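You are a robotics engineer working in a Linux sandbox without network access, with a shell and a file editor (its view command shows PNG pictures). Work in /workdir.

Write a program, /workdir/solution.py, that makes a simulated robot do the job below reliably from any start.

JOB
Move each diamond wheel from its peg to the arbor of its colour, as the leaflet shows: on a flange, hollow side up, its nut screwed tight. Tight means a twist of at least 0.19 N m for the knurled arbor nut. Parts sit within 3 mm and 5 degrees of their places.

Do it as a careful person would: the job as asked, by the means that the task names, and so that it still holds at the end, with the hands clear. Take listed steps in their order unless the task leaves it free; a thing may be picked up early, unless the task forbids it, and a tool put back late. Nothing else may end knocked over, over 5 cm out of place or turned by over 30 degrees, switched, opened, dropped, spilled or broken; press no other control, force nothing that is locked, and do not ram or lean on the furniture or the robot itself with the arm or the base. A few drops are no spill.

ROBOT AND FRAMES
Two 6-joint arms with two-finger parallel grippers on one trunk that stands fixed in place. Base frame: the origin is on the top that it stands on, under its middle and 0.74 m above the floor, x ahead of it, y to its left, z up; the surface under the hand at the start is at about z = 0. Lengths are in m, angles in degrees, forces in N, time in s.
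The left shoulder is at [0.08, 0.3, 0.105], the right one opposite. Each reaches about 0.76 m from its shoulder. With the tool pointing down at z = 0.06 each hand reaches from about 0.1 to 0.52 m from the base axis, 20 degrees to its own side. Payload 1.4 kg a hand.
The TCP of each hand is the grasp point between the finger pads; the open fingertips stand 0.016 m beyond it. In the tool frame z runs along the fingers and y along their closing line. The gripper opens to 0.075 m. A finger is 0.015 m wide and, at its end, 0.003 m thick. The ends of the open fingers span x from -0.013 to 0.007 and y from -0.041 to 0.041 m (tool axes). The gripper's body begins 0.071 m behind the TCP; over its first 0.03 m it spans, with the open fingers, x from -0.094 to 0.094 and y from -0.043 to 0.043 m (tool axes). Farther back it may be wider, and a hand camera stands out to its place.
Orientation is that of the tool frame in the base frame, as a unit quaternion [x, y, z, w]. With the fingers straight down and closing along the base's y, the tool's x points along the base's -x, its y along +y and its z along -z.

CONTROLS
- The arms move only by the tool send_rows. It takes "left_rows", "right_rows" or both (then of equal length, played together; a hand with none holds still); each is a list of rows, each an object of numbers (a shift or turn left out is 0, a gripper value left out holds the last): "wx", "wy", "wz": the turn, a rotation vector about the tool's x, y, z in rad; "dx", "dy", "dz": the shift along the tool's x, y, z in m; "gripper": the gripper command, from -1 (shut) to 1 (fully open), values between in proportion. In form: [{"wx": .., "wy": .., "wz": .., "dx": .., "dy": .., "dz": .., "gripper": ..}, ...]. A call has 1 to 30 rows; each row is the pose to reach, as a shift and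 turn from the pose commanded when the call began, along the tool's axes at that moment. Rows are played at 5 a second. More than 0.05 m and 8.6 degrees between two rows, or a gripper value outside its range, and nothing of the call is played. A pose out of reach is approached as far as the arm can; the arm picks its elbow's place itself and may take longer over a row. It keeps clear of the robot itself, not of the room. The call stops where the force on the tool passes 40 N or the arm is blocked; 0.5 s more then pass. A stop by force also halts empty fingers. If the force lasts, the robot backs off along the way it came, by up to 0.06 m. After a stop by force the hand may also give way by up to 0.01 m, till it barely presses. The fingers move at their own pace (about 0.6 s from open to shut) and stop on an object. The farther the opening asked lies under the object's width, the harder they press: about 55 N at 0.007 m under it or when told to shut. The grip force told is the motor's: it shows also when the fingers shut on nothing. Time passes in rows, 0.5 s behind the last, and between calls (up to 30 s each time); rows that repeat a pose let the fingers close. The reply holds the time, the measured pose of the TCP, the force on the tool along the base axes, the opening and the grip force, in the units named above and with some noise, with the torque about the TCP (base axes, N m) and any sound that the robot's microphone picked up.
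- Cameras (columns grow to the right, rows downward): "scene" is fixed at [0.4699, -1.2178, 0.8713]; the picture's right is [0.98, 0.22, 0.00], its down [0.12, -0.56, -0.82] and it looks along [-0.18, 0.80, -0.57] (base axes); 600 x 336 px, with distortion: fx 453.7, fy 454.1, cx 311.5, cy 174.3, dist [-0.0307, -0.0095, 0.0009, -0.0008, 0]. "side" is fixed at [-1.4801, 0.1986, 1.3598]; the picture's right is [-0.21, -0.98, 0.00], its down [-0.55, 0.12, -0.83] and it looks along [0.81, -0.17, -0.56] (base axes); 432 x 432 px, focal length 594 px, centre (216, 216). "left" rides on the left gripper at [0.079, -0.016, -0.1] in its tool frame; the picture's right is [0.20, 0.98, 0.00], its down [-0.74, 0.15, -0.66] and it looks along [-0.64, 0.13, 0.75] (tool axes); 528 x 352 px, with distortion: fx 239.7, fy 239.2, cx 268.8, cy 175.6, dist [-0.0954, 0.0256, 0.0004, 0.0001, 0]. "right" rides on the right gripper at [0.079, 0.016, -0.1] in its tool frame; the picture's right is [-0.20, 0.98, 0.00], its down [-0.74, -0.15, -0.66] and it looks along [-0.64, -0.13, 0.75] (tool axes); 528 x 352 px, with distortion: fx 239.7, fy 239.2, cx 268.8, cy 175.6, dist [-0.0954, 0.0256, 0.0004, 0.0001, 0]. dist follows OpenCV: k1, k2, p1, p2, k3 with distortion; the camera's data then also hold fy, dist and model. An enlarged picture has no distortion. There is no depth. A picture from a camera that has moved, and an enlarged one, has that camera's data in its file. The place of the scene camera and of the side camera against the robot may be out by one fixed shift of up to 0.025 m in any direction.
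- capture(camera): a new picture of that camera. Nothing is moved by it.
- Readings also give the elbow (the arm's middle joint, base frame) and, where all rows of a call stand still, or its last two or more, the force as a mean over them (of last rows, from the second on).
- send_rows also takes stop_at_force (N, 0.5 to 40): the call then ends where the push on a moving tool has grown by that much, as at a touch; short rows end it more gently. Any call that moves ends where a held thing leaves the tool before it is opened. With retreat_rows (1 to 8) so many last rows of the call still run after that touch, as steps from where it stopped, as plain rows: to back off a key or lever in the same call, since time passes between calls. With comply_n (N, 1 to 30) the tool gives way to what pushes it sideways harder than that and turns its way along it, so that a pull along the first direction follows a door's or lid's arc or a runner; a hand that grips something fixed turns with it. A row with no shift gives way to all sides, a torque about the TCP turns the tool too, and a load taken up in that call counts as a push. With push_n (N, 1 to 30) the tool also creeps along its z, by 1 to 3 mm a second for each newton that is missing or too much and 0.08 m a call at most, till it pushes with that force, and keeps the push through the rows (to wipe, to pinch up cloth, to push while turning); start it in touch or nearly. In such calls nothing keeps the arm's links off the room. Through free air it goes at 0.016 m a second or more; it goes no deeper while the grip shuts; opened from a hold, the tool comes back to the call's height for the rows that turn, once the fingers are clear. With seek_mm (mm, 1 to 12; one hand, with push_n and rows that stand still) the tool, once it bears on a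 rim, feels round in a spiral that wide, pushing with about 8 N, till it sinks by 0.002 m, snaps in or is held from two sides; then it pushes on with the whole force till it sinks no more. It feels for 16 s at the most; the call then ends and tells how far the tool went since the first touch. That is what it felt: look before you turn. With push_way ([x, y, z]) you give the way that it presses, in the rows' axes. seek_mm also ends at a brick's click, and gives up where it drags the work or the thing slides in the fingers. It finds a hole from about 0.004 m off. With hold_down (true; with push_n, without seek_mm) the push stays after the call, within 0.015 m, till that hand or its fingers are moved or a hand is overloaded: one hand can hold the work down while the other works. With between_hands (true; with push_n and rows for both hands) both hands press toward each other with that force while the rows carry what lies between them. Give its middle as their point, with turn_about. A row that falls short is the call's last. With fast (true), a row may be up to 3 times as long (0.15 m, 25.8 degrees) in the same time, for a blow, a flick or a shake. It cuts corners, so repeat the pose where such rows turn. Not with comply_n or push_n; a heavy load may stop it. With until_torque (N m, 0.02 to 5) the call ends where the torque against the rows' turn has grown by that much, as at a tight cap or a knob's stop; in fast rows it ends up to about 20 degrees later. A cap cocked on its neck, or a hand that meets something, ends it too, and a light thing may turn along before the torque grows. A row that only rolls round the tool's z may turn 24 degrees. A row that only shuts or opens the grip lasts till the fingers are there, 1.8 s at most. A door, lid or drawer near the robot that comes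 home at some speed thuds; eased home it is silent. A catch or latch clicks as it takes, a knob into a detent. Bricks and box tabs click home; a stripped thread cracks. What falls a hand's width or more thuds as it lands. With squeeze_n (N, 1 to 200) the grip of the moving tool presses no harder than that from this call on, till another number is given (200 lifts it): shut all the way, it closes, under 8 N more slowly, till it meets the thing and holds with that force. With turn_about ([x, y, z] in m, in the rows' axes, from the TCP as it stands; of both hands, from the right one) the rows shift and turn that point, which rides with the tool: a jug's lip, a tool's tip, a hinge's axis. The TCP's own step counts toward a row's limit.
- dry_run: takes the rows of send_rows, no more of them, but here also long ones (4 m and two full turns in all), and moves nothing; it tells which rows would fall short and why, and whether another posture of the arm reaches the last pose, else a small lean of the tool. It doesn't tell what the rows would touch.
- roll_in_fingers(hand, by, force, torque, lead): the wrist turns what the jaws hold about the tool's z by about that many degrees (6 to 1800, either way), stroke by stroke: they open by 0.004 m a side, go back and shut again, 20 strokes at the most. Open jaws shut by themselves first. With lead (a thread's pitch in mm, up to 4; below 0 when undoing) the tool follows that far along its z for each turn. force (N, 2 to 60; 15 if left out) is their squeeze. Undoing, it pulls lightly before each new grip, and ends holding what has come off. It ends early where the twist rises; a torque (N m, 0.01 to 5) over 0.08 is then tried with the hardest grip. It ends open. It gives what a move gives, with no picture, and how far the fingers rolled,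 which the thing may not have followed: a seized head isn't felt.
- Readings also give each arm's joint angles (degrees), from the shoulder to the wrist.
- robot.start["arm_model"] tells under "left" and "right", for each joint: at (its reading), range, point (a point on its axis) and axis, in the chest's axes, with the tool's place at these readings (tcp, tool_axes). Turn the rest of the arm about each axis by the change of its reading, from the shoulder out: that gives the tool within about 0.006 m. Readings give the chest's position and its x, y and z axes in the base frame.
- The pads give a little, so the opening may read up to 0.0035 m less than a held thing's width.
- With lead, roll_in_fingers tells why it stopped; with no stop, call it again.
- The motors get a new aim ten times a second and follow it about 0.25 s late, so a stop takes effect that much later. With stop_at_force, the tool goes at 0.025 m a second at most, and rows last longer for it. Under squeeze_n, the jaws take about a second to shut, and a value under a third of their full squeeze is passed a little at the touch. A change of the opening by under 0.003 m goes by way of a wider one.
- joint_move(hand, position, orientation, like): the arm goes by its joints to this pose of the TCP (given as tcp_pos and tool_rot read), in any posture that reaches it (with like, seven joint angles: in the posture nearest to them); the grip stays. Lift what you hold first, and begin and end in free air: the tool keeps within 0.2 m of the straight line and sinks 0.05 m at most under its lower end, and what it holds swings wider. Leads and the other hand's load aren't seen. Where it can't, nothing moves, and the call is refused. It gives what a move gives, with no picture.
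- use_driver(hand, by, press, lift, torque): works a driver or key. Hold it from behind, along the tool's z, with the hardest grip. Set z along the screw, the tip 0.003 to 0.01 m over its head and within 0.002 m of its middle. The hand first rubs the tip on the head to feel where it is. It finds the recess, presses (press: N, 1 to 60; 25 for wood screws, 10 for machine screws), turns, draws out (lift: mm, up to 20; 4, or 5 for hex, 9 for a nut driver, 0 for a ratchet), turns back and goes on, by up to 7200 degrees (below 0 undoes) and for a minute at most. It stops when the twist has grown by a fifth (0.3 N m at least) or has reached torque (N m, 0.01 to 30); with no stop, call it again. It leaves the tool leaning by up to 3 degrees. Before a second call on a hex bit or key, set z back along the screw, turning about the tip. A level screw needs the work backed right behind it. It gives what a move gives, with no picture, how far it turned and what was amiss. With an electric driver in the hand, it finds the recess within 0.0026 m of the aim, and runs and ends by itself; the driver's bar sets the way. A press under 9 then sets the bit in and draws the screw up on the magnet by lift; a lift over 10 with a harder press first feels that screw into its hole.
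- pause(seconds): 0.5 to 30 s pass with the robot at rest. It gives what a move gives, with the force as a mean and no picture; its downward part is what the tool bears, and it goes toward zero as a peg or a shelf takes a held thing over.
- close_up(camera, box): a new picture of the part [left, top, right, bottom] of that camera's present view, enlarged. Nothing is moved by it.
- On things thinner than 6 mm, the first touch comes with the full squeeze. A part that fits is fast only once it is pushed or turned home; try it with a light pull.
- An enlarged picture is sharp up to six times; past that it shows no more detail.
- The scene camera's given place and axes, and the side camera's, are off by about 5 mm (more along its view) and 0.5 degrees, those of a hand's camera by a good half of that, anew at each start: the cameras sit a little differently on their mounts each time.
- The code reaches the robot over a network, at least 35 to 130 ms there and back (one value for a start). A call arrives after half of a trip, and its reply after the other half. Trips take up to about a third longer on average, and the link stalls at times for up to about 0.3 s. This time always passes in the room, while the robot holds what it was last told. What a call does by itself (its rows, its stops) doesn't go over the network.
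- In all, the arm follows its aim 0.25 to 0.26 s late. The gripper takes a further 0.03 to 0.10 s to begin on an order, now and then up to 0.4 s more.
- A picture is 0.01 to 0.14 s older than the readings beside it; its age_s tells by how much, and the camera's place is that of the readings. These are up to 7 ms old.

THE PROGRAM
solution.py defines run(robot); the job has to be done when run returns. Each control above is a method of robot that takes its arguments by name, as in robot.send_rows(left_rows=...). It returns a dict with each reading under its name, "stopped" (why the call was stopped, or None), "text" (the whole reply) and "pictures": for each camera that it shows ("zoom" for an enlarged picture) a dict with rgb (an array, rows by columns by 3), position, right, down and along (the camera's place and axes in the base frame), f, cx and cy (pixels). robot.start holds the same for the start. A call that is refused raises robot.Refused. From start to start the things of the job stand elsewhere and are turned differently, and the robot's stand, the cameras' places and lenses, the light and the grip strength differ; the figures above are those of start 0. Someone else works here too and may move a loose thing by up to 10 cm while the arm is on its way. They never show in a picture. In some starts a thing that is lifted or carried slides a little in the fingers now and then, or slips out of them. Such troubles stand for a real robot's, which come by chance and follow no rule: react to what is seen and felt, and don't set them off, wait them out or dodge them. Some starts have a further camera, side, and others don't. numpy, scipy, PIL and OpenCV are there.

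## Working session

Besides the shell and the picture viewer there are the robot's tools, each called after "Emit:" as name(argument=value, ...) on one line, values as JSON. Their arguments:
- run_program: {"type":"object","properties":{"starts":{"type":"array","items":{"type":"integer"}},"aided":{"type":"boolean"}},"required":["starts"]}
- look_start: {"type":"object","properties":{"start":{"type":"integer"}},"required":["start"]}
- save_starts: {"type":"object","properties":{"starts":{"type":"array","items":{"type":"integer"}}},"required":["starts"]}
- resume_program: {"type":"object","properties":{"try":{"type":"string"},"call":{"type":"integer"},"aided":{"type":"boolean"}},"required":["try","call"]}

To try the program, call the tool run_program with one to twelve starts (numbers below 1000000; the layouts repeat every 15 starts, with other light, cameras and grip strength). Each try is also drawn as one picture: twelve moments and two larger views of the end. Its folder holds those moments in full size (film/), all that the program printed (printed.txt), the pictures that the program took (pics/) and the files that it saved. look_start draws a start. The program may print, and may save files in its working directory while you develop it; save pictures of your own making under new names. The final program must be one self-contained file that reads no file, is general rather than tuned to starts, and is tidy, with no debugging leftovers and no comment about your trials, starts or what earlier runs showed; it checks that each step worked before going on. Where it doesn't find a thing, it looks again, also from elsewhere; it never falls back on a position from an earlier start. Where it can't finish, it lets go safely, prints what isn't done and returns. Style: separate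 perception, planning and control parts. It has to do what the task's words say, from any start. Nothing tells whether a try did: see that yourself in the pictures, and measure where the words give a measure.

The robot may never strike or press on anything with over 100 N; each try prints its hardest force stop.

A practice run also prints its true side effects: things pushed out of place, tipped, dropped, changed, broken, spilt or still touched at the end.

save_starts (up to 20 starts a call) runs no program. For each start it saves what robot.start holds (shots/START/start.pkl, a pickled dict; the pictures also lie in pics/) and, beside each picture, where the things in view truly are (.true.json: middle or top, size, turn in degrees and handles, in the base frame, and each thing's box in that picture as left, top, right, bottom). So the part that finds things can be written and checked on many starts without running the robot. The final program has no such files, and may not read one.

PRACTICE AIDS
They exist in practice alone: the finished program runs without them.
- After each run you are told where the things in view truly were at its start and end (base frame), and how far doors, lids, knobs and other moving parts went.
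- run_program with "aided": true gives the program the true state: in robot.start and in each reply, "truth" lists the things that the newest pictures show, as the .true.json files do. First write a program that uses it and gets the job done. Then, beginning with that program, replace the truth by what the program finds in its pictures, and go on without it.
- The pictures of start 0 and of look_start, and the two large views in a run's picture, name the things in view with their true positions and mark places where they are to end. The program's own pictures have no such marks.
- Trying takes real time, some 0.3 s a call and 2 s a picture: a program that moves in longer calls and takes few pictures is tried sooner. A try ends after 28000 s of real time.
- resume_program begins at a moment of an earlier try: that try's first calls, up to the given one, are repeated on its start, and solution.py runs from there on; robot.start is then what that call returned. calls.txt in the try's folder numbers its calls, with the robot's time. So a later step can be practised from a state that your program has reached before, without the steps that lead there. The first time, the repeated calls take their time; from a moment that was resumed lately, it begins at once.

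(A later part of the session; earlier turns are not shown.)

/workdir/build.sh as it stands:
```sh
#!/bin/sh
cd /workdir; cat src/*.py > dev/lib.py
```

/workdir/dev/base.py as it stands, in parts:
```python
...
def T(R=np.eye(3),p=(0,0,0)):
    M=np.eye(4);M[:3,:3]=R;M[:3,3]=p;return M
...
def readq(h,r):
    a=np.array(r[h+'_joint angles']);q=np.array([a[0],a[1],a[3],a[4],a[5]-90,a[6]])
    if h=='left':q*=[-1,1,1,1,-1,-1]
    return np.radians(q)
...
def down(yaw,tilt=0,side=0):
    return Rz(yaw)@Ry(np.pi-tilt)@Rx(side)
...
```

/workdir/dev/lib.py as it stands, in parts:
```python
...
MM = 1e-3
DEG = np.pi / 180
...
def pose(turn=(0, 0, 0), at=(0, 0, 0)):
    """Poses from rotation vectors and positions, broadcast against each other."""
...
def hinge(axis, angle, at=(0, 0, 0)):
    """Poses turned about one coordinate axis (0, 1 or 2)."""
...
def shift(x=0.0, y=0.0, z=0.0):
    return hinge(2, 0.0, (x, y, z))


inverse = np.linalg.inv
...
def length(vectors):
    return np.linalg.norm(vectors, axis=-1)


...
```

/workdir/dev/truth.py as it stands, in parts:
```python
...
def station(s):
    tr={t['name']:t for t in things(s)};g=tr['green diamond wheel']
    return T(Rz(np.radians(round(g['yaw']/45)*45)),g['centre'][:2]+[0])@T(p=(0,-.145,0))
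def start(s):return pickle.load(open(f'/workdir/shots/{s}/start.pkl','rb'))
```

```bash
cd /workdir; cat src/35_search.py src/50_room.py; cat dev/base.py dev/truth.py dev/show.py
```

```text
# ----------------------------------------------------------------- perception: search

Shot = namedtuple("Shot", "views camera cov")


def camera_pose(picture):
    axes = np.array([picture["right"], picture["down"], picture["along"]], float).T
    return pose(Rotation.from_matrix(axes).as_rotvec(), picture["position"])


def level_grid(low, high, z, step):
    x, y = np.meshgrid(np.arange(low[0], high[0], step), np.arange(low[1], high[1], step))
    return np.dstack([x, y, np.full(x.shape, z)])


def peaks_of(score, least, apart, most):
    """Rows and columns of the highest local maxima."""
    score = score.astype(np.float32)
    cells = np.argwhere((score > least) & (score >= cv2.dilate(score, np.ones((apart, apart), np.uint8))))
    return [tuple(cell) for cell in cells[np.argsort(-score[tuple(cells.T)])][:most]]


def find_plate(views, cameras):
    """The plate's rough pose in the robot's frame, from the pattern of six patches of paint."""
    step, low = 5 * MM, np.array([-0.5, -0.95])
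    sites = np.array([(i * PITCH, y, 0) for y in (0, PEG_ROW) for i in (-1, 0, 1)])
    turned = sites @ np.swapaxes(hinge(2, np.arange(0, 360, 1.5) * DEG)[:, :3, :3], 1, 2)
    maps, guesses = [], []
    for view, camera in zip(views, cameras):
        levels = []
        for z in (15 * MM, 38 * MM):
            grid = level_grid(low, (1.0, 0.95), z, step)
            seen = local(camera, grid)
            paint = sample(view.painted(), view.project(seen)) * view.shows(seen)[..., None]
            levels.append(cv2.GaussianBlur(paint.astype(np.float32), (0, 0), 4.5))
        maps.append(levels)
        for cell in peaks_of(levels[0].max(2), 0.12, 15, 12):
            guesses.extend(grid[cell] + turned - turned[:, k:k + 1] for k in range(6))
    if not guesses:
        return None
    guesses = np.vstack(guesses)[..., :2]
    origin, back = guesses[:, 1], unit(guesses[:, 4] - guesses[:, 1])
    score = np.zeros(len(guesses))
    for discs, wheels in maps:
        on_discs = sample(discs, (guesses[:, :3] - low) / step)[:, range(3), ARBOR_COLOURS]
        on_pegs = np.sqrt(sample(wheels, (guesses[:, 3:] - low) / step))
        orders = [on_pegs[:, range(3), order].sum(1) for order in itertools.permutations(range(3))]
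        score += np.sqrt(on_discs).sum(1) + np.max(orders, 0)
    score *= ((origin * back).sum(1) > -PEG_ROW / 2) & (length(origin) < 0.8)
    best = np.argmax(score)
    return hinge(2, np.arctan2(-back[best, 0], back[best, 1]), (*origin[best], 0)) if score[best] > 1.2 else None


def paint_samples(body):
    """Points where a body's paint shows (+1) and where it does not (-1)."""
    if body.kind == "arbor":
        rings = [(22, 15, 1), (31, 15, 1), (42, 12, -1), (5, 67, -0.5)]
    else:
        rings = [(20, 8, 1), (30, 18, 1), (38, 5, 1), (38, 21, 1), (34, 28, -1), (44, 28, -0.5)]
    points = np.vstack([(circle(16) * radius + UP * z) * MM for radius, z, _ in rings])
    return carry(body.pose, points), np.repeat([sign for *_, sign in rings], 16)


def align_by_paint(view, camera, cov, bodies):
    """The likely camera pose under which the painted things cover their paint best."""
    painted = [body for body in bodies if body.colour is not None and not body.held]
    points, signs = (np.concatenate(a) for a in zip(*map(paint_samples, painted)))
    colours = np.concatenate([np.full(len(paint_samples(body)[1]), body.colour) for body in painted])
    for body in bodies:
        seen = ~body.shape.hides(local(body.pose, points), local(body.pose, camera[:3, 3]))
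        points, signs, colours = points[seen], signs[seen], colours[seen]
    paint, root = view.painted(), np.linalg.cholesky(cov)
    random, mean, scatter = np.random.default_rng(0), np.zeros(6), np.eye(6) * 1.5
    for blur in np.geomspace(5, 0.7, 12):
        tries = random.multivariate_normal(mean, scatter, 400)
        cameras = nudge(camera, tries @ root.T)
        pixels = view.project((points - cameras[:, None, :3, 3]) @ cameras[:, :3, :3])
        values = sample(cv2.GaussianBlur(paint, (0, 0), blur), pixels)[:, np.arange(len(points)), colours]
        best = tries[np.argsort(0.3 * (tries ** 2).sum(1) - values @ signs)[:40]]
        mean, scatter = best.mean(0), 1.4 * np.cov(best.T)
    return nudge(camera, root @ mean)


def wheel_order(shots):
    """The colours of the wheels along the row of pegs."""
    votes = np.zeros((3, 3))
    for shot, i in itertools.product(shots, range(3)):
        seen = local(shot.camera, circle(24) * 0.025 + ((i - 1) * PITCH, PEG_ROW, 0.038))
        view = shot.views[0]
        votes[i] += view.shows(seen) @ sample(view.painted(), view.project(seen))
    return max(itertools.permutations(range(3)), key=lambda order: votes[range(3), order].sum())


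def find_leaflet(shots):
    """The leaflet's pose behind the pegs, from the bright margin round its page."""
    places = np.array(list(itertools.product(np.arange(-130, 131, 4) * MM, np.arange(275, 385, 4) * MM,
                                             np.arange(-8, 8.1, 1) * DEG)))
    frames = hinge(2, places[:, 2], places * (1, 1, 0))
    rows, score = LEAFLET.edges(None)[::2], np.zeros(len(frames))
    for shot in shots:
        view, relative = shot.views[0], inverse(shot.camera) @ frames
        grey = np.log(view.channels[..., GREY] + 5)
        sides = [(rows[:, :3] + s * rows[:, 6:9]) @ np.swapaxes(relative[:, :3, :3], 1, 2) + relative[:, None, :3, 3]
                 for s in (-4 * MM, 4 * MM)]
        inner, outer = (sample(grey, view.project(side)) for side in sides)
        score += (np.clip(inner - outer, -0.1, 0.25) * view.shows(sides[1], 8) * (inner > np.median(grey))).sum(1)
    return frames[np.argmax(score)] if score.max() > 3 else None


def ring_response(grey, radius):
    """How well the edges round each cell line up with a circle of that radius in cells."""
    slope = cv2.Sobel(grey, cv2.CV_32F, 1, 0) + 1j * cv2.Sobel(grey, cv2.CV_32F, 0, 1)
    field = slope ** 2 / (abs(slope) ** 2 + 14.0 ** 2)
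    y, x = np.mgrid[-int(radius) - 3:int(radius) + 4, -int(radius) - 3:int(radius) + 4]
    ring = np.exp(-(np.hypot(x, y) - radius) ** 2)
    kernel = ring * np.exp(2j * np.arctan2(y, x)) / ring.sum()
    return sum(cv2.filter2D(part(field).astype(np.float32), -1, part(kernel)) for part in (np.real, np.imag))


def round_spots(shot, shape, low, high, floor=0.0):
    """Places in a region where the top of an upright part of that shape may be showing."""
    step = 1.5 * MM
    grid = level_grid(low, high, floor + shape.height, step)
    seen = local(shot.camera, grid)
    grey, shown = np.zeros(grid.shape[:2], np.float32), np.zeros(grid.shape[:2], bool)
    for view in shot.views:
        inside = view.shows(seen)
        values = sample(view.channels[..., GREY].copy(), view.project(seen))
        grey, shown = np.where(inside | ~shown, values, grey), shown | inside
    score = ring_response(grey, (shape.radius - 0.3 * MM) / step)
    if shape is NUT:
        wide = cv2.blur(grey * shown, (61, 61)) / (cv2.blur(shown.astype(np.float32), (61, 61)) + 1e-3)
        score += 0.3 * np.clip(1 - cv2.blur(grey, (17, 17)) / (wide + 1), 0, 0.6)
    else:
        score = 0.55 * score + 0.45 * ring_response(grey, shape.tubes[-1, 0] / step)
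    return [grid[cell] - UP * shape.height for cell in peaks_of(score * shown, 0.25, 11, 40)]


def shade(shot, body):
    """A body's brightness against the ground round it, and its share of paint."""
    view, eye = shot.views[0], local(body.pose, shot.camera[:3, 3])
    skin = np.vstack([circle(24) * outer + UP * (bottom + top) / 2 for _, outer, bottom, top in body.shape.tubes])
    skin = skin[unit(skin * (1, 1, 0)) @ unit(eye * (1, 1, 0)) > 0.5]
    if body.shape is not NUT:
        skin = circle(24) * body.shape.tubes[-1, :2].mean() + UP * body.shape.height
    ground = circle(36) * (body.shape.radius + 14 * MM)
    ground = ground[~body.shape.hides(ground, eye, 4 * MM)]
    pixels = [view.project(local(shot.camera, carry(body.pose, points))) for points in (skin, ground)]
    inner, outer = (sample(view.channels, p)[:, GREY] for p in pixels)
    return np.median(inner) / (np.percentile(outer, 70) + 1), sample(view.painted(), pixels[0]).max(1).mean()


# ------------------------------------------------------------------ planning: the room

BENCH_LOW, BENCH_HIGH = np.array([-0.55, -0.34]), np.array([0.5, 0.44])
WALL_Y = 0.47
# (middle, half size): arbor plate, feed rack, and the neighbouring workplace with its leaflet
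BLOCKS = np.array([[(0, 0, 0), (0.2, 0.055, 0.013)], [(0, PEG_ROW, 0), (0.2, 0.04, 0.009)],
                   [(0.9, 0.1, 0), (0.4, 0.17, 0.095)], [(0.9, 0.36, 0), (0.39, 0.14, 0.28)]])
POLE = [((-0.035, 0, 0), (-0.035, 0, 0.06), 0.052), ((-0.035, 0, 0.06), (-0.17, 0, 0.62), 0.03)]


def rod_distance(points, a, b, radius):
    along = np.clip((points - a) @ (b - a) / ((b - a) @ (b - a)), 0, 1)
    return length(points - a - along[..., None] * (b - a)) - radius


class Room:
    """What is known of the fixtures, the parts and all else that is in the way."""

    def __init__(self, stand):
        self.stand = stand           # the pose of the robot's base frame
        self.arbors = [Body("arbor", ARBOR, shift((i - 1) * PITCH), c) for i, c in enumerate(ARBOR_COLOURS)]
        self.pegs = [Body("peg", PEG, shift(i * PITCH, PEG_ROW)) for i in (-1, 0, 1)]
        self.fixtures = self.arbors + self.pegs + [Body("plate", PLATES, shift())]
        self.parts, self.clutter, self.leaflets = [], [], []

    def bodies(self):
        return self.fixtures + self.parts

    def all_of(self, kind):
        return [part for part in self.parts if part.kind == kind]

    def distance(self, points, ignore=(), bench=True):
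        """How far points are from the nearest thing that stands in the room."""
        best = WALL_Y - points[..., 1]
        if bench:
            best = np.minimum(best, points[..., 2])
        for middle, half in BLOCKS:
            best = np.minimum(best, corner_distance(abs(points - middle) - half))
        for frame in self.leaflets:
            inside = local(frame, points)
            beyond = np.concatenate([abs(inside) - LEAFLET_SIZE, local(LEAFLET_FACE, inside)[..., 2:]], -1)
            best = np.minimum(best, beyond.max(-1) - 3 * MM)
        inside = local(self.stand, points)
        for a, b, radius in POLE:
            best = np.minimum(best, rod_distance(inside, np.array(a), np.array(b), radius))
        foot = np.stack([inside[..., 0] - 0.06, abs(inside[..., 1]) - 0.3, inside[..., 2]], -1)
        best = np.minimum(best, corner_distance(abs(foot) - (0.04, 0.102, 0.012)))
        best = np.minimum(best, rod_distance(foot, 0 * UP, 0.1 * UP, 0.055))
        low = points[..., 2] < 0.16
        near, points = best[low], points[low]
        for body in self.arbors + self.pegs + self.parts + self.clutter:
            if not body.held and body not in ignore:
                near = np.minimum(near, body.shape.distance(local(body.pose, points)))
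        best[low] = near
        return best

    def in_sight(self, points, eye, ignore=()):
        """Which points no known thing hides from the eye."""
        steps = np.geomspace(0.01, 0.45, 14)[:, None, None]
        rays = points + np.minimum(steps, length(eye - points)[:, None]) * unit(eye - points)
        return (self.distance(rays, ignore, bench=False) > 0).all(0)

import numpy as np, cv2, pickle
from scipy.spatial.transform import Rotation as Ro
np.set_printoptions(precision=4,suppress=True,linewidth=170)
BASE={'left':np.array([0.06,0.3,0]),'right':np.array([0.06,-0.3,0])}
def Rx(a):c,s=np.cos(a),np.sin(a);return np.array([[1,0,0],[0,c,-s],[0,s,c]])
def Ry(a):c,s=np.cos(a),np.sin(a);return np.array([[c,0,s],[0,1,0],[-s,0,c]])
def Rz(a):c,s=np.cos(a),np.sin(a);return np.array([[c,-s,0],[s,c,0],[0,0,1]])
def T(R=np.eye(3),p=(0,0,0)):
    M=np.eye(4);M[:3,:3]=R;M[:3,3]=p;return M
inv=np.linalg.inv
def rv(R):return Ro.from_matrix(R[:3,:3]).as_rotvec()
def ex(v):return Ro.from_rotvec(v).as_matrix()
LO=np.radians([-148,-88,2,-88,-88,-118]);HI=np.radians([148,118,175,88,88,118])
def frames(h,q):
    F=[T(Rz(q[0]),BASE[h])]
    F.append(F[-1]@T(Ry(q[1]),(0.02,0,0.105)))
    F.append(F[-1]@T(Ry(q[2]),(0,0,0.264)))
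    F.append(F[-1]@T(Ry(q[3]),(-0.06,0,0.245)))
    F.append(F[-1]@T(Rx(q[4]),(0,0,0.074)))
    F.append(F[-1]@T(Rz(q[5])))
    F.append(F[-1]@T(p=(0.044,0,0.1663)))
    return F
def fk(h,q):return frames(h,q)[-1]
def ik(h,M):
    W=M[:3,3]-M[:3,:3]@[0.044,0,0.1663]-BASE[h]
    q0=np.arctan2(W[1],W[0]);R=Rz(-q0)@M[:3,:3];z=R[:,2]
    q4=-np.arcsin(np.clip(z[1],-1,1));pitch=np.arctan2(z[0],z[2])%(2*np.pi)
    Q=(Ry(pitch)@Rx(q4)).T@R;q5=np.arctan2(Q[1,0],Q[0,0])
    r=np.hypot(W[0],W[1])-0.02-0.074*np.sin(pitch);u=W[2]-0.105-0.074*np.cos(pitch)
    a,b=0.264,np.hypot(.06,.245)
    c=(r*r+u*u-a*a-b*b)/(2*a*b)
    if abs(c)>1:return None
    e=np.arccos(c);q1=np.arctan2(r,u)-np.arctan2(b*np.sin(e),a+b*c);q2=e+np.arctan2(.06,.245)
    return np.array([q0,q1,q2,pitch-q1-q2,q4,q5])
def ok(q,m=0):return q is not None and (q>=LO+np.radians(m)).all() and (q<=HI-np.radians(m)).all()
def readq(h,r):
    a=np.array(r[h+'_joint angles']);q=np.array([a[0],a[1],a[3],a[4],a[5]-90,a[6]])
    if h=='left':q*=[-1,1,1,1,-1,-1]
    return np.radians(q)
def like(h,q):
    a=np.degrees(q)*([-1,1,1,1,-1,-1] if h=='left' else 1)
    return [float(x) for x in (a[0],a[1],0,a[2],a[3],a[4]+90,a[5])]
def readT(h,r):return T(Ro.from_quat(r[h+'_tool_rot']).as_matrix(),r[h+'_tcp_pos'])
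def down(yaw,tilt=0,side=0):
    return Rz(yaw)@Ry(np.pi-tilt)@Rx(side)
def camT(p):return T(Ro.from_matrix(np.array([p['right'],p['down'],p['along']]).T).as_matrix(),p['position'])
def row(A,B,**k):
    D=inv(A)@B;w=rv(D)
    return dict(dx=D[0,3],dy=D[1,3],dz=D[2,3],wx=w[0],wy=w[1],wz=w[2],**k)
def jmove(robot,h,q):
    M=fk(h,q)
    return robot.joint_move(hand=h,position=M[:3,3].tolist(),orientation=Ro.from_matrix(M[:3,:3]).as_quat().tolist(),like=like(h,q))
def project(p,C,X):
    Y=(np.asarray(X)-C[:3,3])@C[:3,:3]
    x,y=Y[...,0]/Y[...,2],Y[...,1]/Y[...,2]
    if 'dist' in p:
        k1,k2,p1,p2,k3=p['dist'];r2=x*x+y*y;g=1+r2*(k1+r2*(k2+r2*k3))
        x,y=x*g+2*p1*x*y+p2*(r2+2*x*x),y*g+p1*(r2+2*y*y)+2*p2*x*y
    return np.stack([p['f']*x+p['cx']-.5,p.get('fy',p['f'])*y+p['cy']-.5],-1)
def sheet(ims,cols,name,scale=1):
    h=max(i.shape[0] for i in ims);w=max(i.shape[1] for i in ims)
    rows=(len(ims)+cols-1)//cols
    S=np.zeros((rows*h,cols*w,3),np.uint8)
    for k,i in enumerate(ims):
        if i.ndim==2:i=np.dstack([i]*3)
        S[k//cols*h:k//cols*h+i.shape[0],k%cols*w:k%cols*w+i.shape[1]]=i
    if scale!=1:S=cv2.resize(S,None,fx=scale,fy=scale,interpolation=cv2.INTER_CUBIC if scale>1 else cv2.INTER_AREA)
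    cv2.imwrite(name,S[...,::-1])
from base import *
import json,glob
def things(s):
    d={}
    for f in [f for k in range(s%15,200,15) for f in glob.glob(f'/workdir/shots/{k}/pics/*.true.json')]:
        for t in json.load(open(f))['things']:
            if not any(t['name']==u['name'] and np.linalg.norm(np.subtract(t['centre'],u['centre']))<.005 for u in d.values()):d[(t['name'],tuple(t['centre']))]=t
    return list(d.values())
def station(s):
    tr={t['name']:t for t in things(s)};g=tr['green diamond wheel']
    return T(Rz(np.radians(round(g['yaw']/45)*45)),g['centre'][:2]+[0])@T(p=(0,-.145,0))
def start(s):return pickle.load(open(f'/workdir/shots/{s}/start.pkl','rb'))
from lib import *
from base import sheet
def overlay(view,camera,bodies,poses=None,scale=1,gamma=.7):
    im=(255*np.clip(view.rgb/255,0,1)**gamma).astype(np.uint8)
    if scale!=1:im=cv2.resize(im,None,fx=scale,fy=scale,interpolation=cv2.INTER_CUBIC)
    for c in cv2.findContours(view.blocked,cv2.RETR_LIST,cv2.CHAIN_APPROX_SIMPLE)[0]:cv2.polylines(im,[((c+.5)*scale).astype(np.int32)],True,(0,160,255))
    rows,o=visible_edges(camera[:3,3],bodies,[poses[b] if poses else b.pose for b in bodies],range(len(bodies)))
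    X=local(camera,rows[:,:3]);X=X[view.shows(X)]
    for u in (view.project(X)+.5)*scale:cv2.rectangle(im,(int(u[0]-.5),int(u[1]-.5)),(int(u[0]+.5),int(u[1]+.5)),(255,255,0),-1)
    return im
```

View /workdir/start0/pics/000_scene.png

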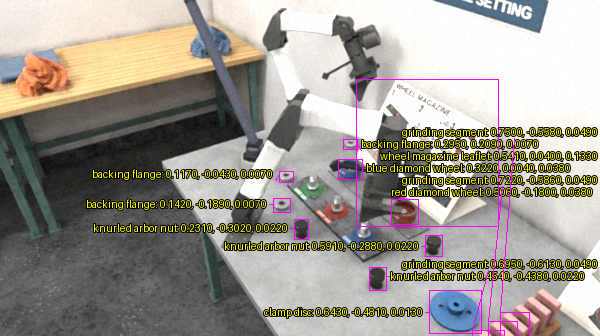

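```bash
cd /workdir; cat t.py; cat solution.py; ls runs/007_start13 runs/005_start13 runs/005_start10 | head -60; ls shots/0 shots/0/pics; cat shots/0/pics/000_scene.true.json | head -c 1500
```

```text
import sys;sys.path.insert(0,'dev')
from truth import *
from show import *
import time
ims=[];out={}
for s in range(35):
    st=start(s);t0=time.time();names=['scene','side','left','right'];V={c:View(st['pictures'][c]) for c in names};C={c:camera_pose(st['pictures'][c]) for c in names}
    for h in('left','right'):
        for hl in gripper_hulls(.075):V[h].block(local(inv(readT(h,st))@C[h],hl))
    use=['scene','left','right'];S=find_plate([V[c] for c in use],[C[c] for c in use]);g=gap(station(s),S)
    room=Room(inverse(S));cov={c:spread(1*DEG,18*MM) if c in('scene','side') else spread(3*DEG,20*MM) for c in names}
    shots={c:Shot([V[c]],inverse(S)@C[c],cov[c]) for c in names};order=wheel_order(shots.values())
    room.parts=[Body('wheel',WHEEL,shift((i-1)*PITCH,PEG_ROW,.024),c,spread(0,(.7*MM,.7*MM,0))) for i,c in enumerate(order)];txt='';good={}
    for c,sh in shots.items():
        cam=align_by_paint(V[c],sh.camera,sh.cov,room.bodies());f=fit_scene(sh.views,cam,sh.cov,room.bodies(),5*MM)
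        sup=[f.support[b] for b in room.bodies() if b.colour is not None and f.count[b]>25];txt+=f' {c}:{np.sort(np.array(sup)*10).astype(int)[::-1]}'.replace('0 ','0').ljust(20)
        if sum(x>.45 for x in sup)>=2:good[c]=Shot(sh.views,f.camera,f.camera_cov)
    L=find_leaflet([good[c] for c in good if c!='side']);tl=[t for t in things(s) if 'leaflet' in t['name']][0]
    gl=gap(inv(station(s))@hinge(2,tl['yaw']*DEG,tl['centre'][:2]+[0]),L) if L is not None else np.full(6,np.nan)
    print(s,(g[2:5]/[DEG,MM,MM]).round(0),order,txt,(gl[2:5]/[DEG,MM,MM]).round(0),round(time.time()-t0,1))
    room.leaflets=[L];out[s]=(room,{c:(x.camera,x.cov,x.views[0].blocked) for c,x in good.items()})
    if s in(0,7,9,8):
        im=overlay(V['scene'],good['scene'].camera,room.bodies()+[Body('l',LEAFLET,L)],None,1.5)
        for a,b,r in POLE:
            for t in np.linspace(0,1,8):
                X=local(good['scene'].camera,carry(inv(station(s)),np.array(a)*t+np.array(b)*(1-t)));cv2.circle(im,tuple(np.int32(V['scene'].project(X)*1.5)),int(1.5*r*V['scene'].focal[0]/X[2]),(255,0,0))
        ims.append(im)
sheet(ims,2,'v/a.png');pickle.dump(out,open('dev/R.pkl','wb'))
import sys;sys.path.insert(0,'/workdir/dev')
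from base import *
def run(robot):
    out={}
    for h,p,yaw in(('right',(0.25,-0.42,0.15),-0.9),('left',(0.2,0.2,0.15),-0.9)):
        q=ik(h,T(down(yaw),p));jmove(robot,h,q);robot.pause(seconds=1)
        if h=='right':
          for i in range(5):
            r=robot.pause(seconds=.5);pic=robot.capture(camera=h)['pictures'][h];D=inv(readT(h,r))@camT(pic)
            print(r[h+'_tcp_pos'],r[h+'_tool_rot'],r[h+'_joint angles'],pic['position'],pic['along'],D[:3,3])
          qm=ik(h,readT(h,r));t=r['time'];r=jmove(robot,h,qm);print('resync',r['time']-t,r[h+'_tcp_pos'],r[h+'_force'],r[h+'_moment'])
          for j in range(6):
            for s in(1,-1):
              q2=qm.copy();q2[j]+=s*np.radians(.3 if j==0 else .7);jmove(robot,h,q2);r=robot.pause(seconds=2);print(j,s,np.degrees(q2-readq(h,r)).round(1),r[h+'_force'],r[h+'_moment'])
        for g in (1,0,-1):
            r=robot.send_rows(**{h+'_rows':[dict(gripper=g)]})
            out[h,g]=(r,robot.capture(camera=h)['pictures'][h],robot.close_up(camera=h,box=[160,90,380,236])['pictures']['zoom'])
    pickle.dump(out,open('log.pkl','wb'))
runs/005_start10:
calls.txt
film
film.png
log.pkl
pics
printed.txt
solution.py

runs/005_start13:
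calls.txt
film
film.png
log.pkl
pics
printed.txt
solution.py

runs/007_start13:
calls.txt
film
film.png
log.pkl
pics
printed.txt
solution.py
shots/0:
pics
start.pkl

shots/0/pics:
000_left.json
000_left.png
000_left.true.json
000_right.json
000_right.png
000_right.true.json
000_scene.json
000_scene.png
000_scene.true.json
000_side.json
000_side.png
000_side.true.json
{"time_s": 0.0, "things": [{"name": "backing flange", "centre": [0.295, 0.209, 0.007], "size": [0.05, 0.05, 0.014], "yaw": 123.0, "tilt": 0, "foot_top_z": [0.0, 0.014], "box": [343, 139, 357, 149]}, {"name": "green diamond wheel", "centre": [0.414, -0.088, 0.038], "size": [0.075, 0.075, 0.028], "yaw": -45.0, "tilt": 0, "foot_top_z": [0.024, 0.052]}, {"name": "backing flange", "centre": [0.142, -0.189, 0.007], "size": [0.05, 0.05, 0.014], "yaw": 21.0, "tilt": 0, "foot_top_z": [0.0, 0.014], "box": [273, 198, 290, 212]}, {"name": "red diamond wheel", "centre": [0.506, -0.18, 0.038], "size": [0.075, 0.075, 0.028], "yaw": -45.0, "tilt": 0, "foot_top_z": [0.024, 0.052], "box": [391, 199, 418, 224]}, {"name": "backing flange", "centre": [0.117, -0.043, 0.007], "size": [0.05, 0.05, 0.014], "yaw": 101.0, "tilt": 0, "foot_top_z": [0.0, 0.014], "box": [279, 171, 293, 182]}, {"name": "blue diamond wheel", "centre": [0.322, 0.004, 0.038], "size": [0.075, 0.075, 0.028], "yaw": -45.0, "tilt": 0, "foot_top_z": [0.024, 0.052], "box": [338, 159, 362, 179]}, {"name": "knurled arbor nut", "centre": [0.454, -0.438, 0.022], "size": [0.038, 0.038, 0.044], "yaw": -40.0, "tilt": 0, "foot_top_z": [0.0, 0.044], "box": [369, 267, 386, 290]}, {"name": "knurled arbor nut", "centre": [0.231, -0.302, 0.022], "size": [0.038, 0.038, 0.044], "yaw": 4.0, "tilt": 0, "foot_top_z": [0.0, 0.044], "box": [294, 219, 308, 239]}, {"name": "knurled arbor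 nut", "centre": [0.591, -0.288, 0.022], "size": [0.038, 0.038, 0.0
```

```bash
cd /workdir; cat > src/15_kinematics.py <<'EOF'

# ------------------------------------------------------------------------- kinematics

# Each joint's axis and its place on the link before it.
JOINTS = ((2, (0, 0, 0)), (1, (0.02, 0, 0.105)), (1, (0, 0, 0.264)),
          (1, (-0.06, 0, 0.245)), (0, (0, 0, 0.074)), (2, (0, 0, 0)))
JOINT_LOW = np.array([-148, -88, 22, -88, -88, -118]) * DEG
JOINT_HIGH = np.array([148, 118, 175, 88, 88, 118]) * DEG
WRIST_TO_TOOL = shift(0.044, 0, 0.1663)
FEET = {"left": shift(0.06, 0.3), "right": shift(0.06, -0.3)}
FULL_OPENING = 75 * MM


def link_poses(joints):
    """The poses of five links and of the tool in the frame of the arm's foot."""
    steps = (hinge(axis, joints[..., i], at) for i, (axis, at) in enumerate(JOINTS))
    frames = list(itertools.accumulate(steps, np.matmul))
    return frames[:5] + [frames[5] @ WRIST_TO_TOOL]


def solve_joints(tool):
    """The joints for tool poses, elbow up; out of reach, the elbow comes out below its range."""
    wrist = (tool @ inverse(WRIST_TO_TOOL))[..., :3, 3]
    swing = np.arctan2(wrist[..., 1], wrist[..., 0])
    turned = hinge(2, -swing) @ tool
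    pitch = np.arctan2(turned[..., 0, 2], turned[..., 2, 2]) % (2 * np.pi)
    side = -np.arcsin(np.clip(turned[..., 1, 2], -1, 1))
    rolled = hinge(0, -side) @ hinge(1, -pitch) @ turned
    shoulder, upper, fore, hand = (np.array(at) for _, at in JOINTS[1:5])
    out = length(wrist[..., :2]) - shoulder[0] - hand[2] * np.sin(pitch)
    up = wrist[..., 2] - shoulder[2] - hand[2] * np.cos(pitch)
    a, b = length(upper), length(fore)
    bend = np.arccos(np.clip((out ** 2 + up ** 2 - a ** 2 - b ** 2) / (2 * a * b), -1, 1))
    lift = np.arctan2(out, up) - np.arctan2(b * np.sin(bend), a + b * np.cos(bend))
    elbow = bend - np.arctan2(fore[0], fore[2])
    roll = np.arctan2(rolled[..., 1, 0], rolled[..., 0, 0])
    return np.stack([swing, lift, elbow, pitch - lift - elbow, side, roll], -1)


def joint_room(joints):
    """How far the tightest joint is from the end of its range."""
    return np.minimum(joints - JOINT_LOW, JOINT_HIGH - joints).min(-1)


def tool_reading(reply, hand):
    return pose(Rotation.from_quat(reply[f"{hand}_tool_rot"]).as_rotvec(), reply[f"{hand}_tcp_pos"])
EOF
./build.sh; cat > t2.py <<'EOF'
import sys;sys.path.insert(0,'dev')
from truth import *
from show import *
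for s in (0,5,9,12,20,27):
    st=start(s)
    for h in ('left','right'):
        print(s,h,np.degrees(solve_joints(inverse(FEET[h])@tool_reading(st,h))-readq(h,st)).round(2), np.degrees(readq(h,st)).round(0), (inverse(station(s))@FEET[h])[:2,3].round(3))
for z in (.09,.107,.125):
    print(z,[ (r,round(np.degrees(solve_joints(T(down(0),(r-.044,0,z)))[3]),1).item()) for r in (.2,.25,.3,.35,.38,.4,.42,.45)])
L=pickle.load(open('runs/007_start13/log.pkl','rb'));r=L['right',0][0];print({k:v for k,v in r.items() if k!='pictures'})
print({k:v for k,v in L['right',0][2].items() if k!='rgb'})
for s in range(15):
    print(s,[[round(float(length((inverse(station(s))@FEET[h])[:2,3]-(x,0))),2) for x in(-.13,0,.13)] for h in('left','right')])
EOF
python t2.py
```

```text
0 left [-0.01  0.03 -0.01 -0.07 -0.09 -0.1 ] [ -1. -21. 111.  61.   1.  -1.] [-0.525  0.169]
0 right [ 0.02  0.05 -0.02  0.03 -0.02 -0.04] [ 0. 26. 74. 81. -1.  1.] [-0.1   -0.255]
5 left [ 0.01  0.01  0.02  0.04 -0.06 -0.04] [ -1.   4. 101.  74.   1.  -1.] [-0.525  0.12 ]
5 right [-0.06  0.19 -0.22  0.19 -0.05 -0.08] [ 1. 26. 74. 81. -1. -0.] [-0.1   -0.305]
9 left [-0.04 -0.03  0.04 -0.02 -0.04  0.02] [-0. 25. 76. 79.  1. -1.] [-0.005 -0.175]
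9 right [-0.04  0.12 -0.19  0.2  -0.02  0.02] [ 0. 25. 74. 81. -1.  1.] [ 0.595 -0.175]
12 left [ 0.07  0.03 -0.06  0.1   0.04  0.02] [-1. 25. 76. 79.  1. -1.] [-0.005 -0.175]
12 right [ 0.04  0.02 -0.02  0.03 -0.03 -0.11] [ 1. 26. 74. 81. -1.  0.] [ 0.595 -0.175]
20 left [ 0.05  0.05  0.04 -0.04  0.04  0.  ] [ -1.   4. 101.  74.   1.  -1.] [-0.525  0.12 ]
20 right [-0.07 -0.06  0.04 -0.05 -0.05  0.02] [ 1. 26. 74. 81. -1. -0.] [-0.1   -0.305]
27 left [-0.05 -0.14  0.23 -0.13  0.03  0.  ] [-1. 25. 76. 79.  1. -1.] [-0.005 -0.175]
27 right [ 0.02  0.03  0.03 -0.02 -0.03 -0.01] [ 1. 26. 74. 81. -1.  0.] [ 0.595 -0.175]
0.09 [(0.2, 69.6), (0.25, 67.6), (0.3, 67.8), (0.35, 70.2), (0.38, 72.7), (0.4, 74.9), (0.42, 77.7), (0.45, 83.5)]
0.107 [(0.2, 73.6), (0.25, 71.5), (0.3, 71.7), (0.35, 74.0), (0.38, 76.5), (0.4, 78.8), (0.42, 81.8), (0.45, 88.2)]
0.125 [(0.2, 77.7), (0.25, 75.6), (0.3, 75.7), (0.35, 78.1), (0.38, 80.7), (0.4, 83.1), (0.42, 86.3), (0.45, 93.9)]
{'stopped': None, 'text': "time: 50.7\nleft_tcp_pos: [0.3053, 0.2935, 0.1448]\nleft_tool_rot: [-0.005, 1.0, -0.009, -0.004]\nleft_force: [1.1, 0.3, 0.3]\nleft_mean force: [0.02, -0.04, -0.21]\nleft_moment: [-0.01, 0.04, 0.0]\nleft_gripper_width: 0.075\nleft_grasp_force: 0.0\nleft_joint angles: [0.7, 4.3, 0.0, 95.8, 80.4, 89.0, 1.1]\nleft_elbow: [0.1002, 0.2999, 0.3682]\nright_tcp_pos: [0.2524, -0.4214, 0.1518]\nright_tool_rot: [0.429, 0.903, 0.0, 0.005]\nright_force: [0.0, -0.4, 0.0]\nright_mean force: [-0.28, 0.36, -0.02]\nright_moment: [-0.01, 0.0, -0.05]\nright_gripper_width: 0.038\nright_grasp_force: 0.1\nright_joint angles: [-35.3, -0.8, 0.0, 99.3, 81.0, 89.9, 15.5]\nright_elbow: [0.073, -0.3089, 0.3692]\nright joints allow a turn about the tool's z of: [110.0, -140.0]\nchest position: [0.0001, 0.0001, 0.1049]\nchest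 axes: [[1.0, 0.0, 0.0], [0.0, 1.0, 0.0], [0.0, 0.0, 1.0]]", 'time': 50.7, 'left_tcp_pos': [0.3053, 0.2935, 0.1448], 'left_tool_rot': [-0.005, 1.0, -0.009, -0.004], 'left_force': [1.1, 0.3, 0.3], 'left_mean force': [0.02, -0.04, -0.21], 'left_moment': [-0.01, 0.04, 0.0], 'left_gripper_width': 0.075, 'left_grasp_force': 0.0, 'left_joint angles': [0.7, 4.3, 0.0, 95.8, 80.4, 89.0, 1.1], 'left_elbow': [0.1002, 0.2999, 0.3682], 'right_tcp_pos': [0.2524, -0.4214, 0.1518], 'right_tool_rot': [0.429, 0.903, 0.0, 0.005], 'right_force': [0.0, -0.4, 0.0], 'right_mean force': [-0.28, 0.36, -0.02], 'right_moment': [-0.01, 0.0, -0.05], 'right_gripper_width': 0.038, 'right_grasp_force': 0.1, 'right_joint angles': [-35.3, -0.8, 0.0, 99.3, 81.0, 89.9, 15.5], 'right_elbow': [0.073, -0.3089, 0.3692], "right joints allow a turn about the tool's z of": [110.0, -140.0], 'chest position': [0.0001, 0.0001, 0.1049], 'chest axes': [[1.0, 0.0, 0.0], [0.0, 1.0, 0.0], [0.0, 0.0, 1.0]], 'truth': [{'name': 'backing flange', 'centre': [0.15, 0.049, 0.007], 'size': [0.05, 0.05, 0.014], 'yaw': -106.0, 'tilt': 0, 'foot_top_z': [0.0, 0.014]}, {'name': 'green diamond wheel', 'centre': [0.449, -0.053, 0.038], 'size': [0.075, 0.075, 0.028], 'yaw': -45.0, 'tilt': 0, 'foot_top_z': [0.024, 0.052]}, {'name': 'backing flange', 'centre': [0.229, -0.236, 0.007], 'size': [0.05, 0.05, 0.014], 'yaw': -172.0, 'tilt': 0, 'foot_top_z': [0.0, 0.014]}, {'name': 'red diamond wheel', 'centre': [0.54, -0.144, 0.038], 'size': [0.075, 0.075, 0.028], 'yaw': -44.0, 'tilt': 0, 'foot_top_z': [0.024, 0.052]}, {'name': 'backing flange', 'centre': [0.264, 0.127, 0.007], 'size': [0.05, 0.05, 0.014], 'yaw': -139.0, 'tilt': 0, 'foot_top_z': [0.0, 0.014]}, {'name': 'blue diamond wheel', 'centre': [0.357, 0.039, 0.038], 'size': [0.075, 0.075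, 0.028], 'yaw': -45.0, 'tilt': 0, 'foot_top_z': [0.024, 0.052]}, {'name': 'knurled arbor nut', 'centre': [0.427, -0.373, 0.022], 'size': [0.038, 0.038, 0.044], 'yaw': -38.0, 'tilt': 0, 'foot_top_z': [0.0, 0.044]}, {'name': 'knurled arbor nut', 'centre': [0.518, -0.365, 0.022], 'size': [0.038, 0.038, 0.044], 'yaw': -60.0, 'tilt': 0, 'foot_top_z': [0.0, 0.044]}, {'name': 'knurled arbor nut', 'centre': [0.634, -0.28, 0.022], 'size': [0.038, 0.038, 0.044], 'yaw': 27.0, 'tilt': 0, 'foot_top_z': [0.0, 0.044]}, {'name': 'wheel magazine leaflet', 'centre': [0.572, 0.087, 0.133], 'size': [0.42, 0.193, 0.265], 'yaw': -43.0, 'tilt': 0, 'foot_top_z': [0.0, 0.265]}]}
{'position': array([ 0.2151, -0.3504,  0.2507]), 'right': array([0.8873, 0.4612, 0.0041]), 'down': array([ 0.3431, -0.666 ,  0.6624]), 'along': array([ 0.3082, -0.5863, -0.7491]), 'f': 557.0, 'cx': 261.0, 'cy': 207.8, 'age_s': 0.033}
0 [[0.43, 0.55, 0.68], [0.26, 0.27, 0.34]]
1 [[0.41, 0.54, 0.67], [0.31, 0.32, 0.38]]
2 [[0.41, 0.54, 0.67], [0.31, 0.32, 0.38]]
3 [[0.43, 0.55, 0.68], [0.26, 0.27, 0.34]]
4 [[0.43, 0.55, 0.68], [0.26, 0.27, 0.34]]
5 [[0.41, 0.54, 0.67], [0.31, 0.32, 0.38]]
6 [[0.43, 0.55, 0.68], [0.26, 0.27, 0.34]]
7 [[0.41, 0.54, 0.67], [0.31, 0.32, 0.38]]
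8 [[0.43, 0.55, 0.68], [0.26, 0.27, 0.34]]
9 [[0.22, 0.18, 0.22], [0.75, 0.62, 0.5]]
10 [[0.43, 0.55, 0.68], [0.26, 0.27, 0.34]]
11 [[0.38, 0.5, 0.63], [0.27, 0.26, 0.31]]
12 [[0.22, 0.18, 0.22], [0.75, 0.62, 0.5]]
13 [[0.41, 0.54, 0.67], [0.31, 0.32, 0.38]]
14 [[0.37, 0.49, 0.62], [0.31, 0.31, 0.35]]
```

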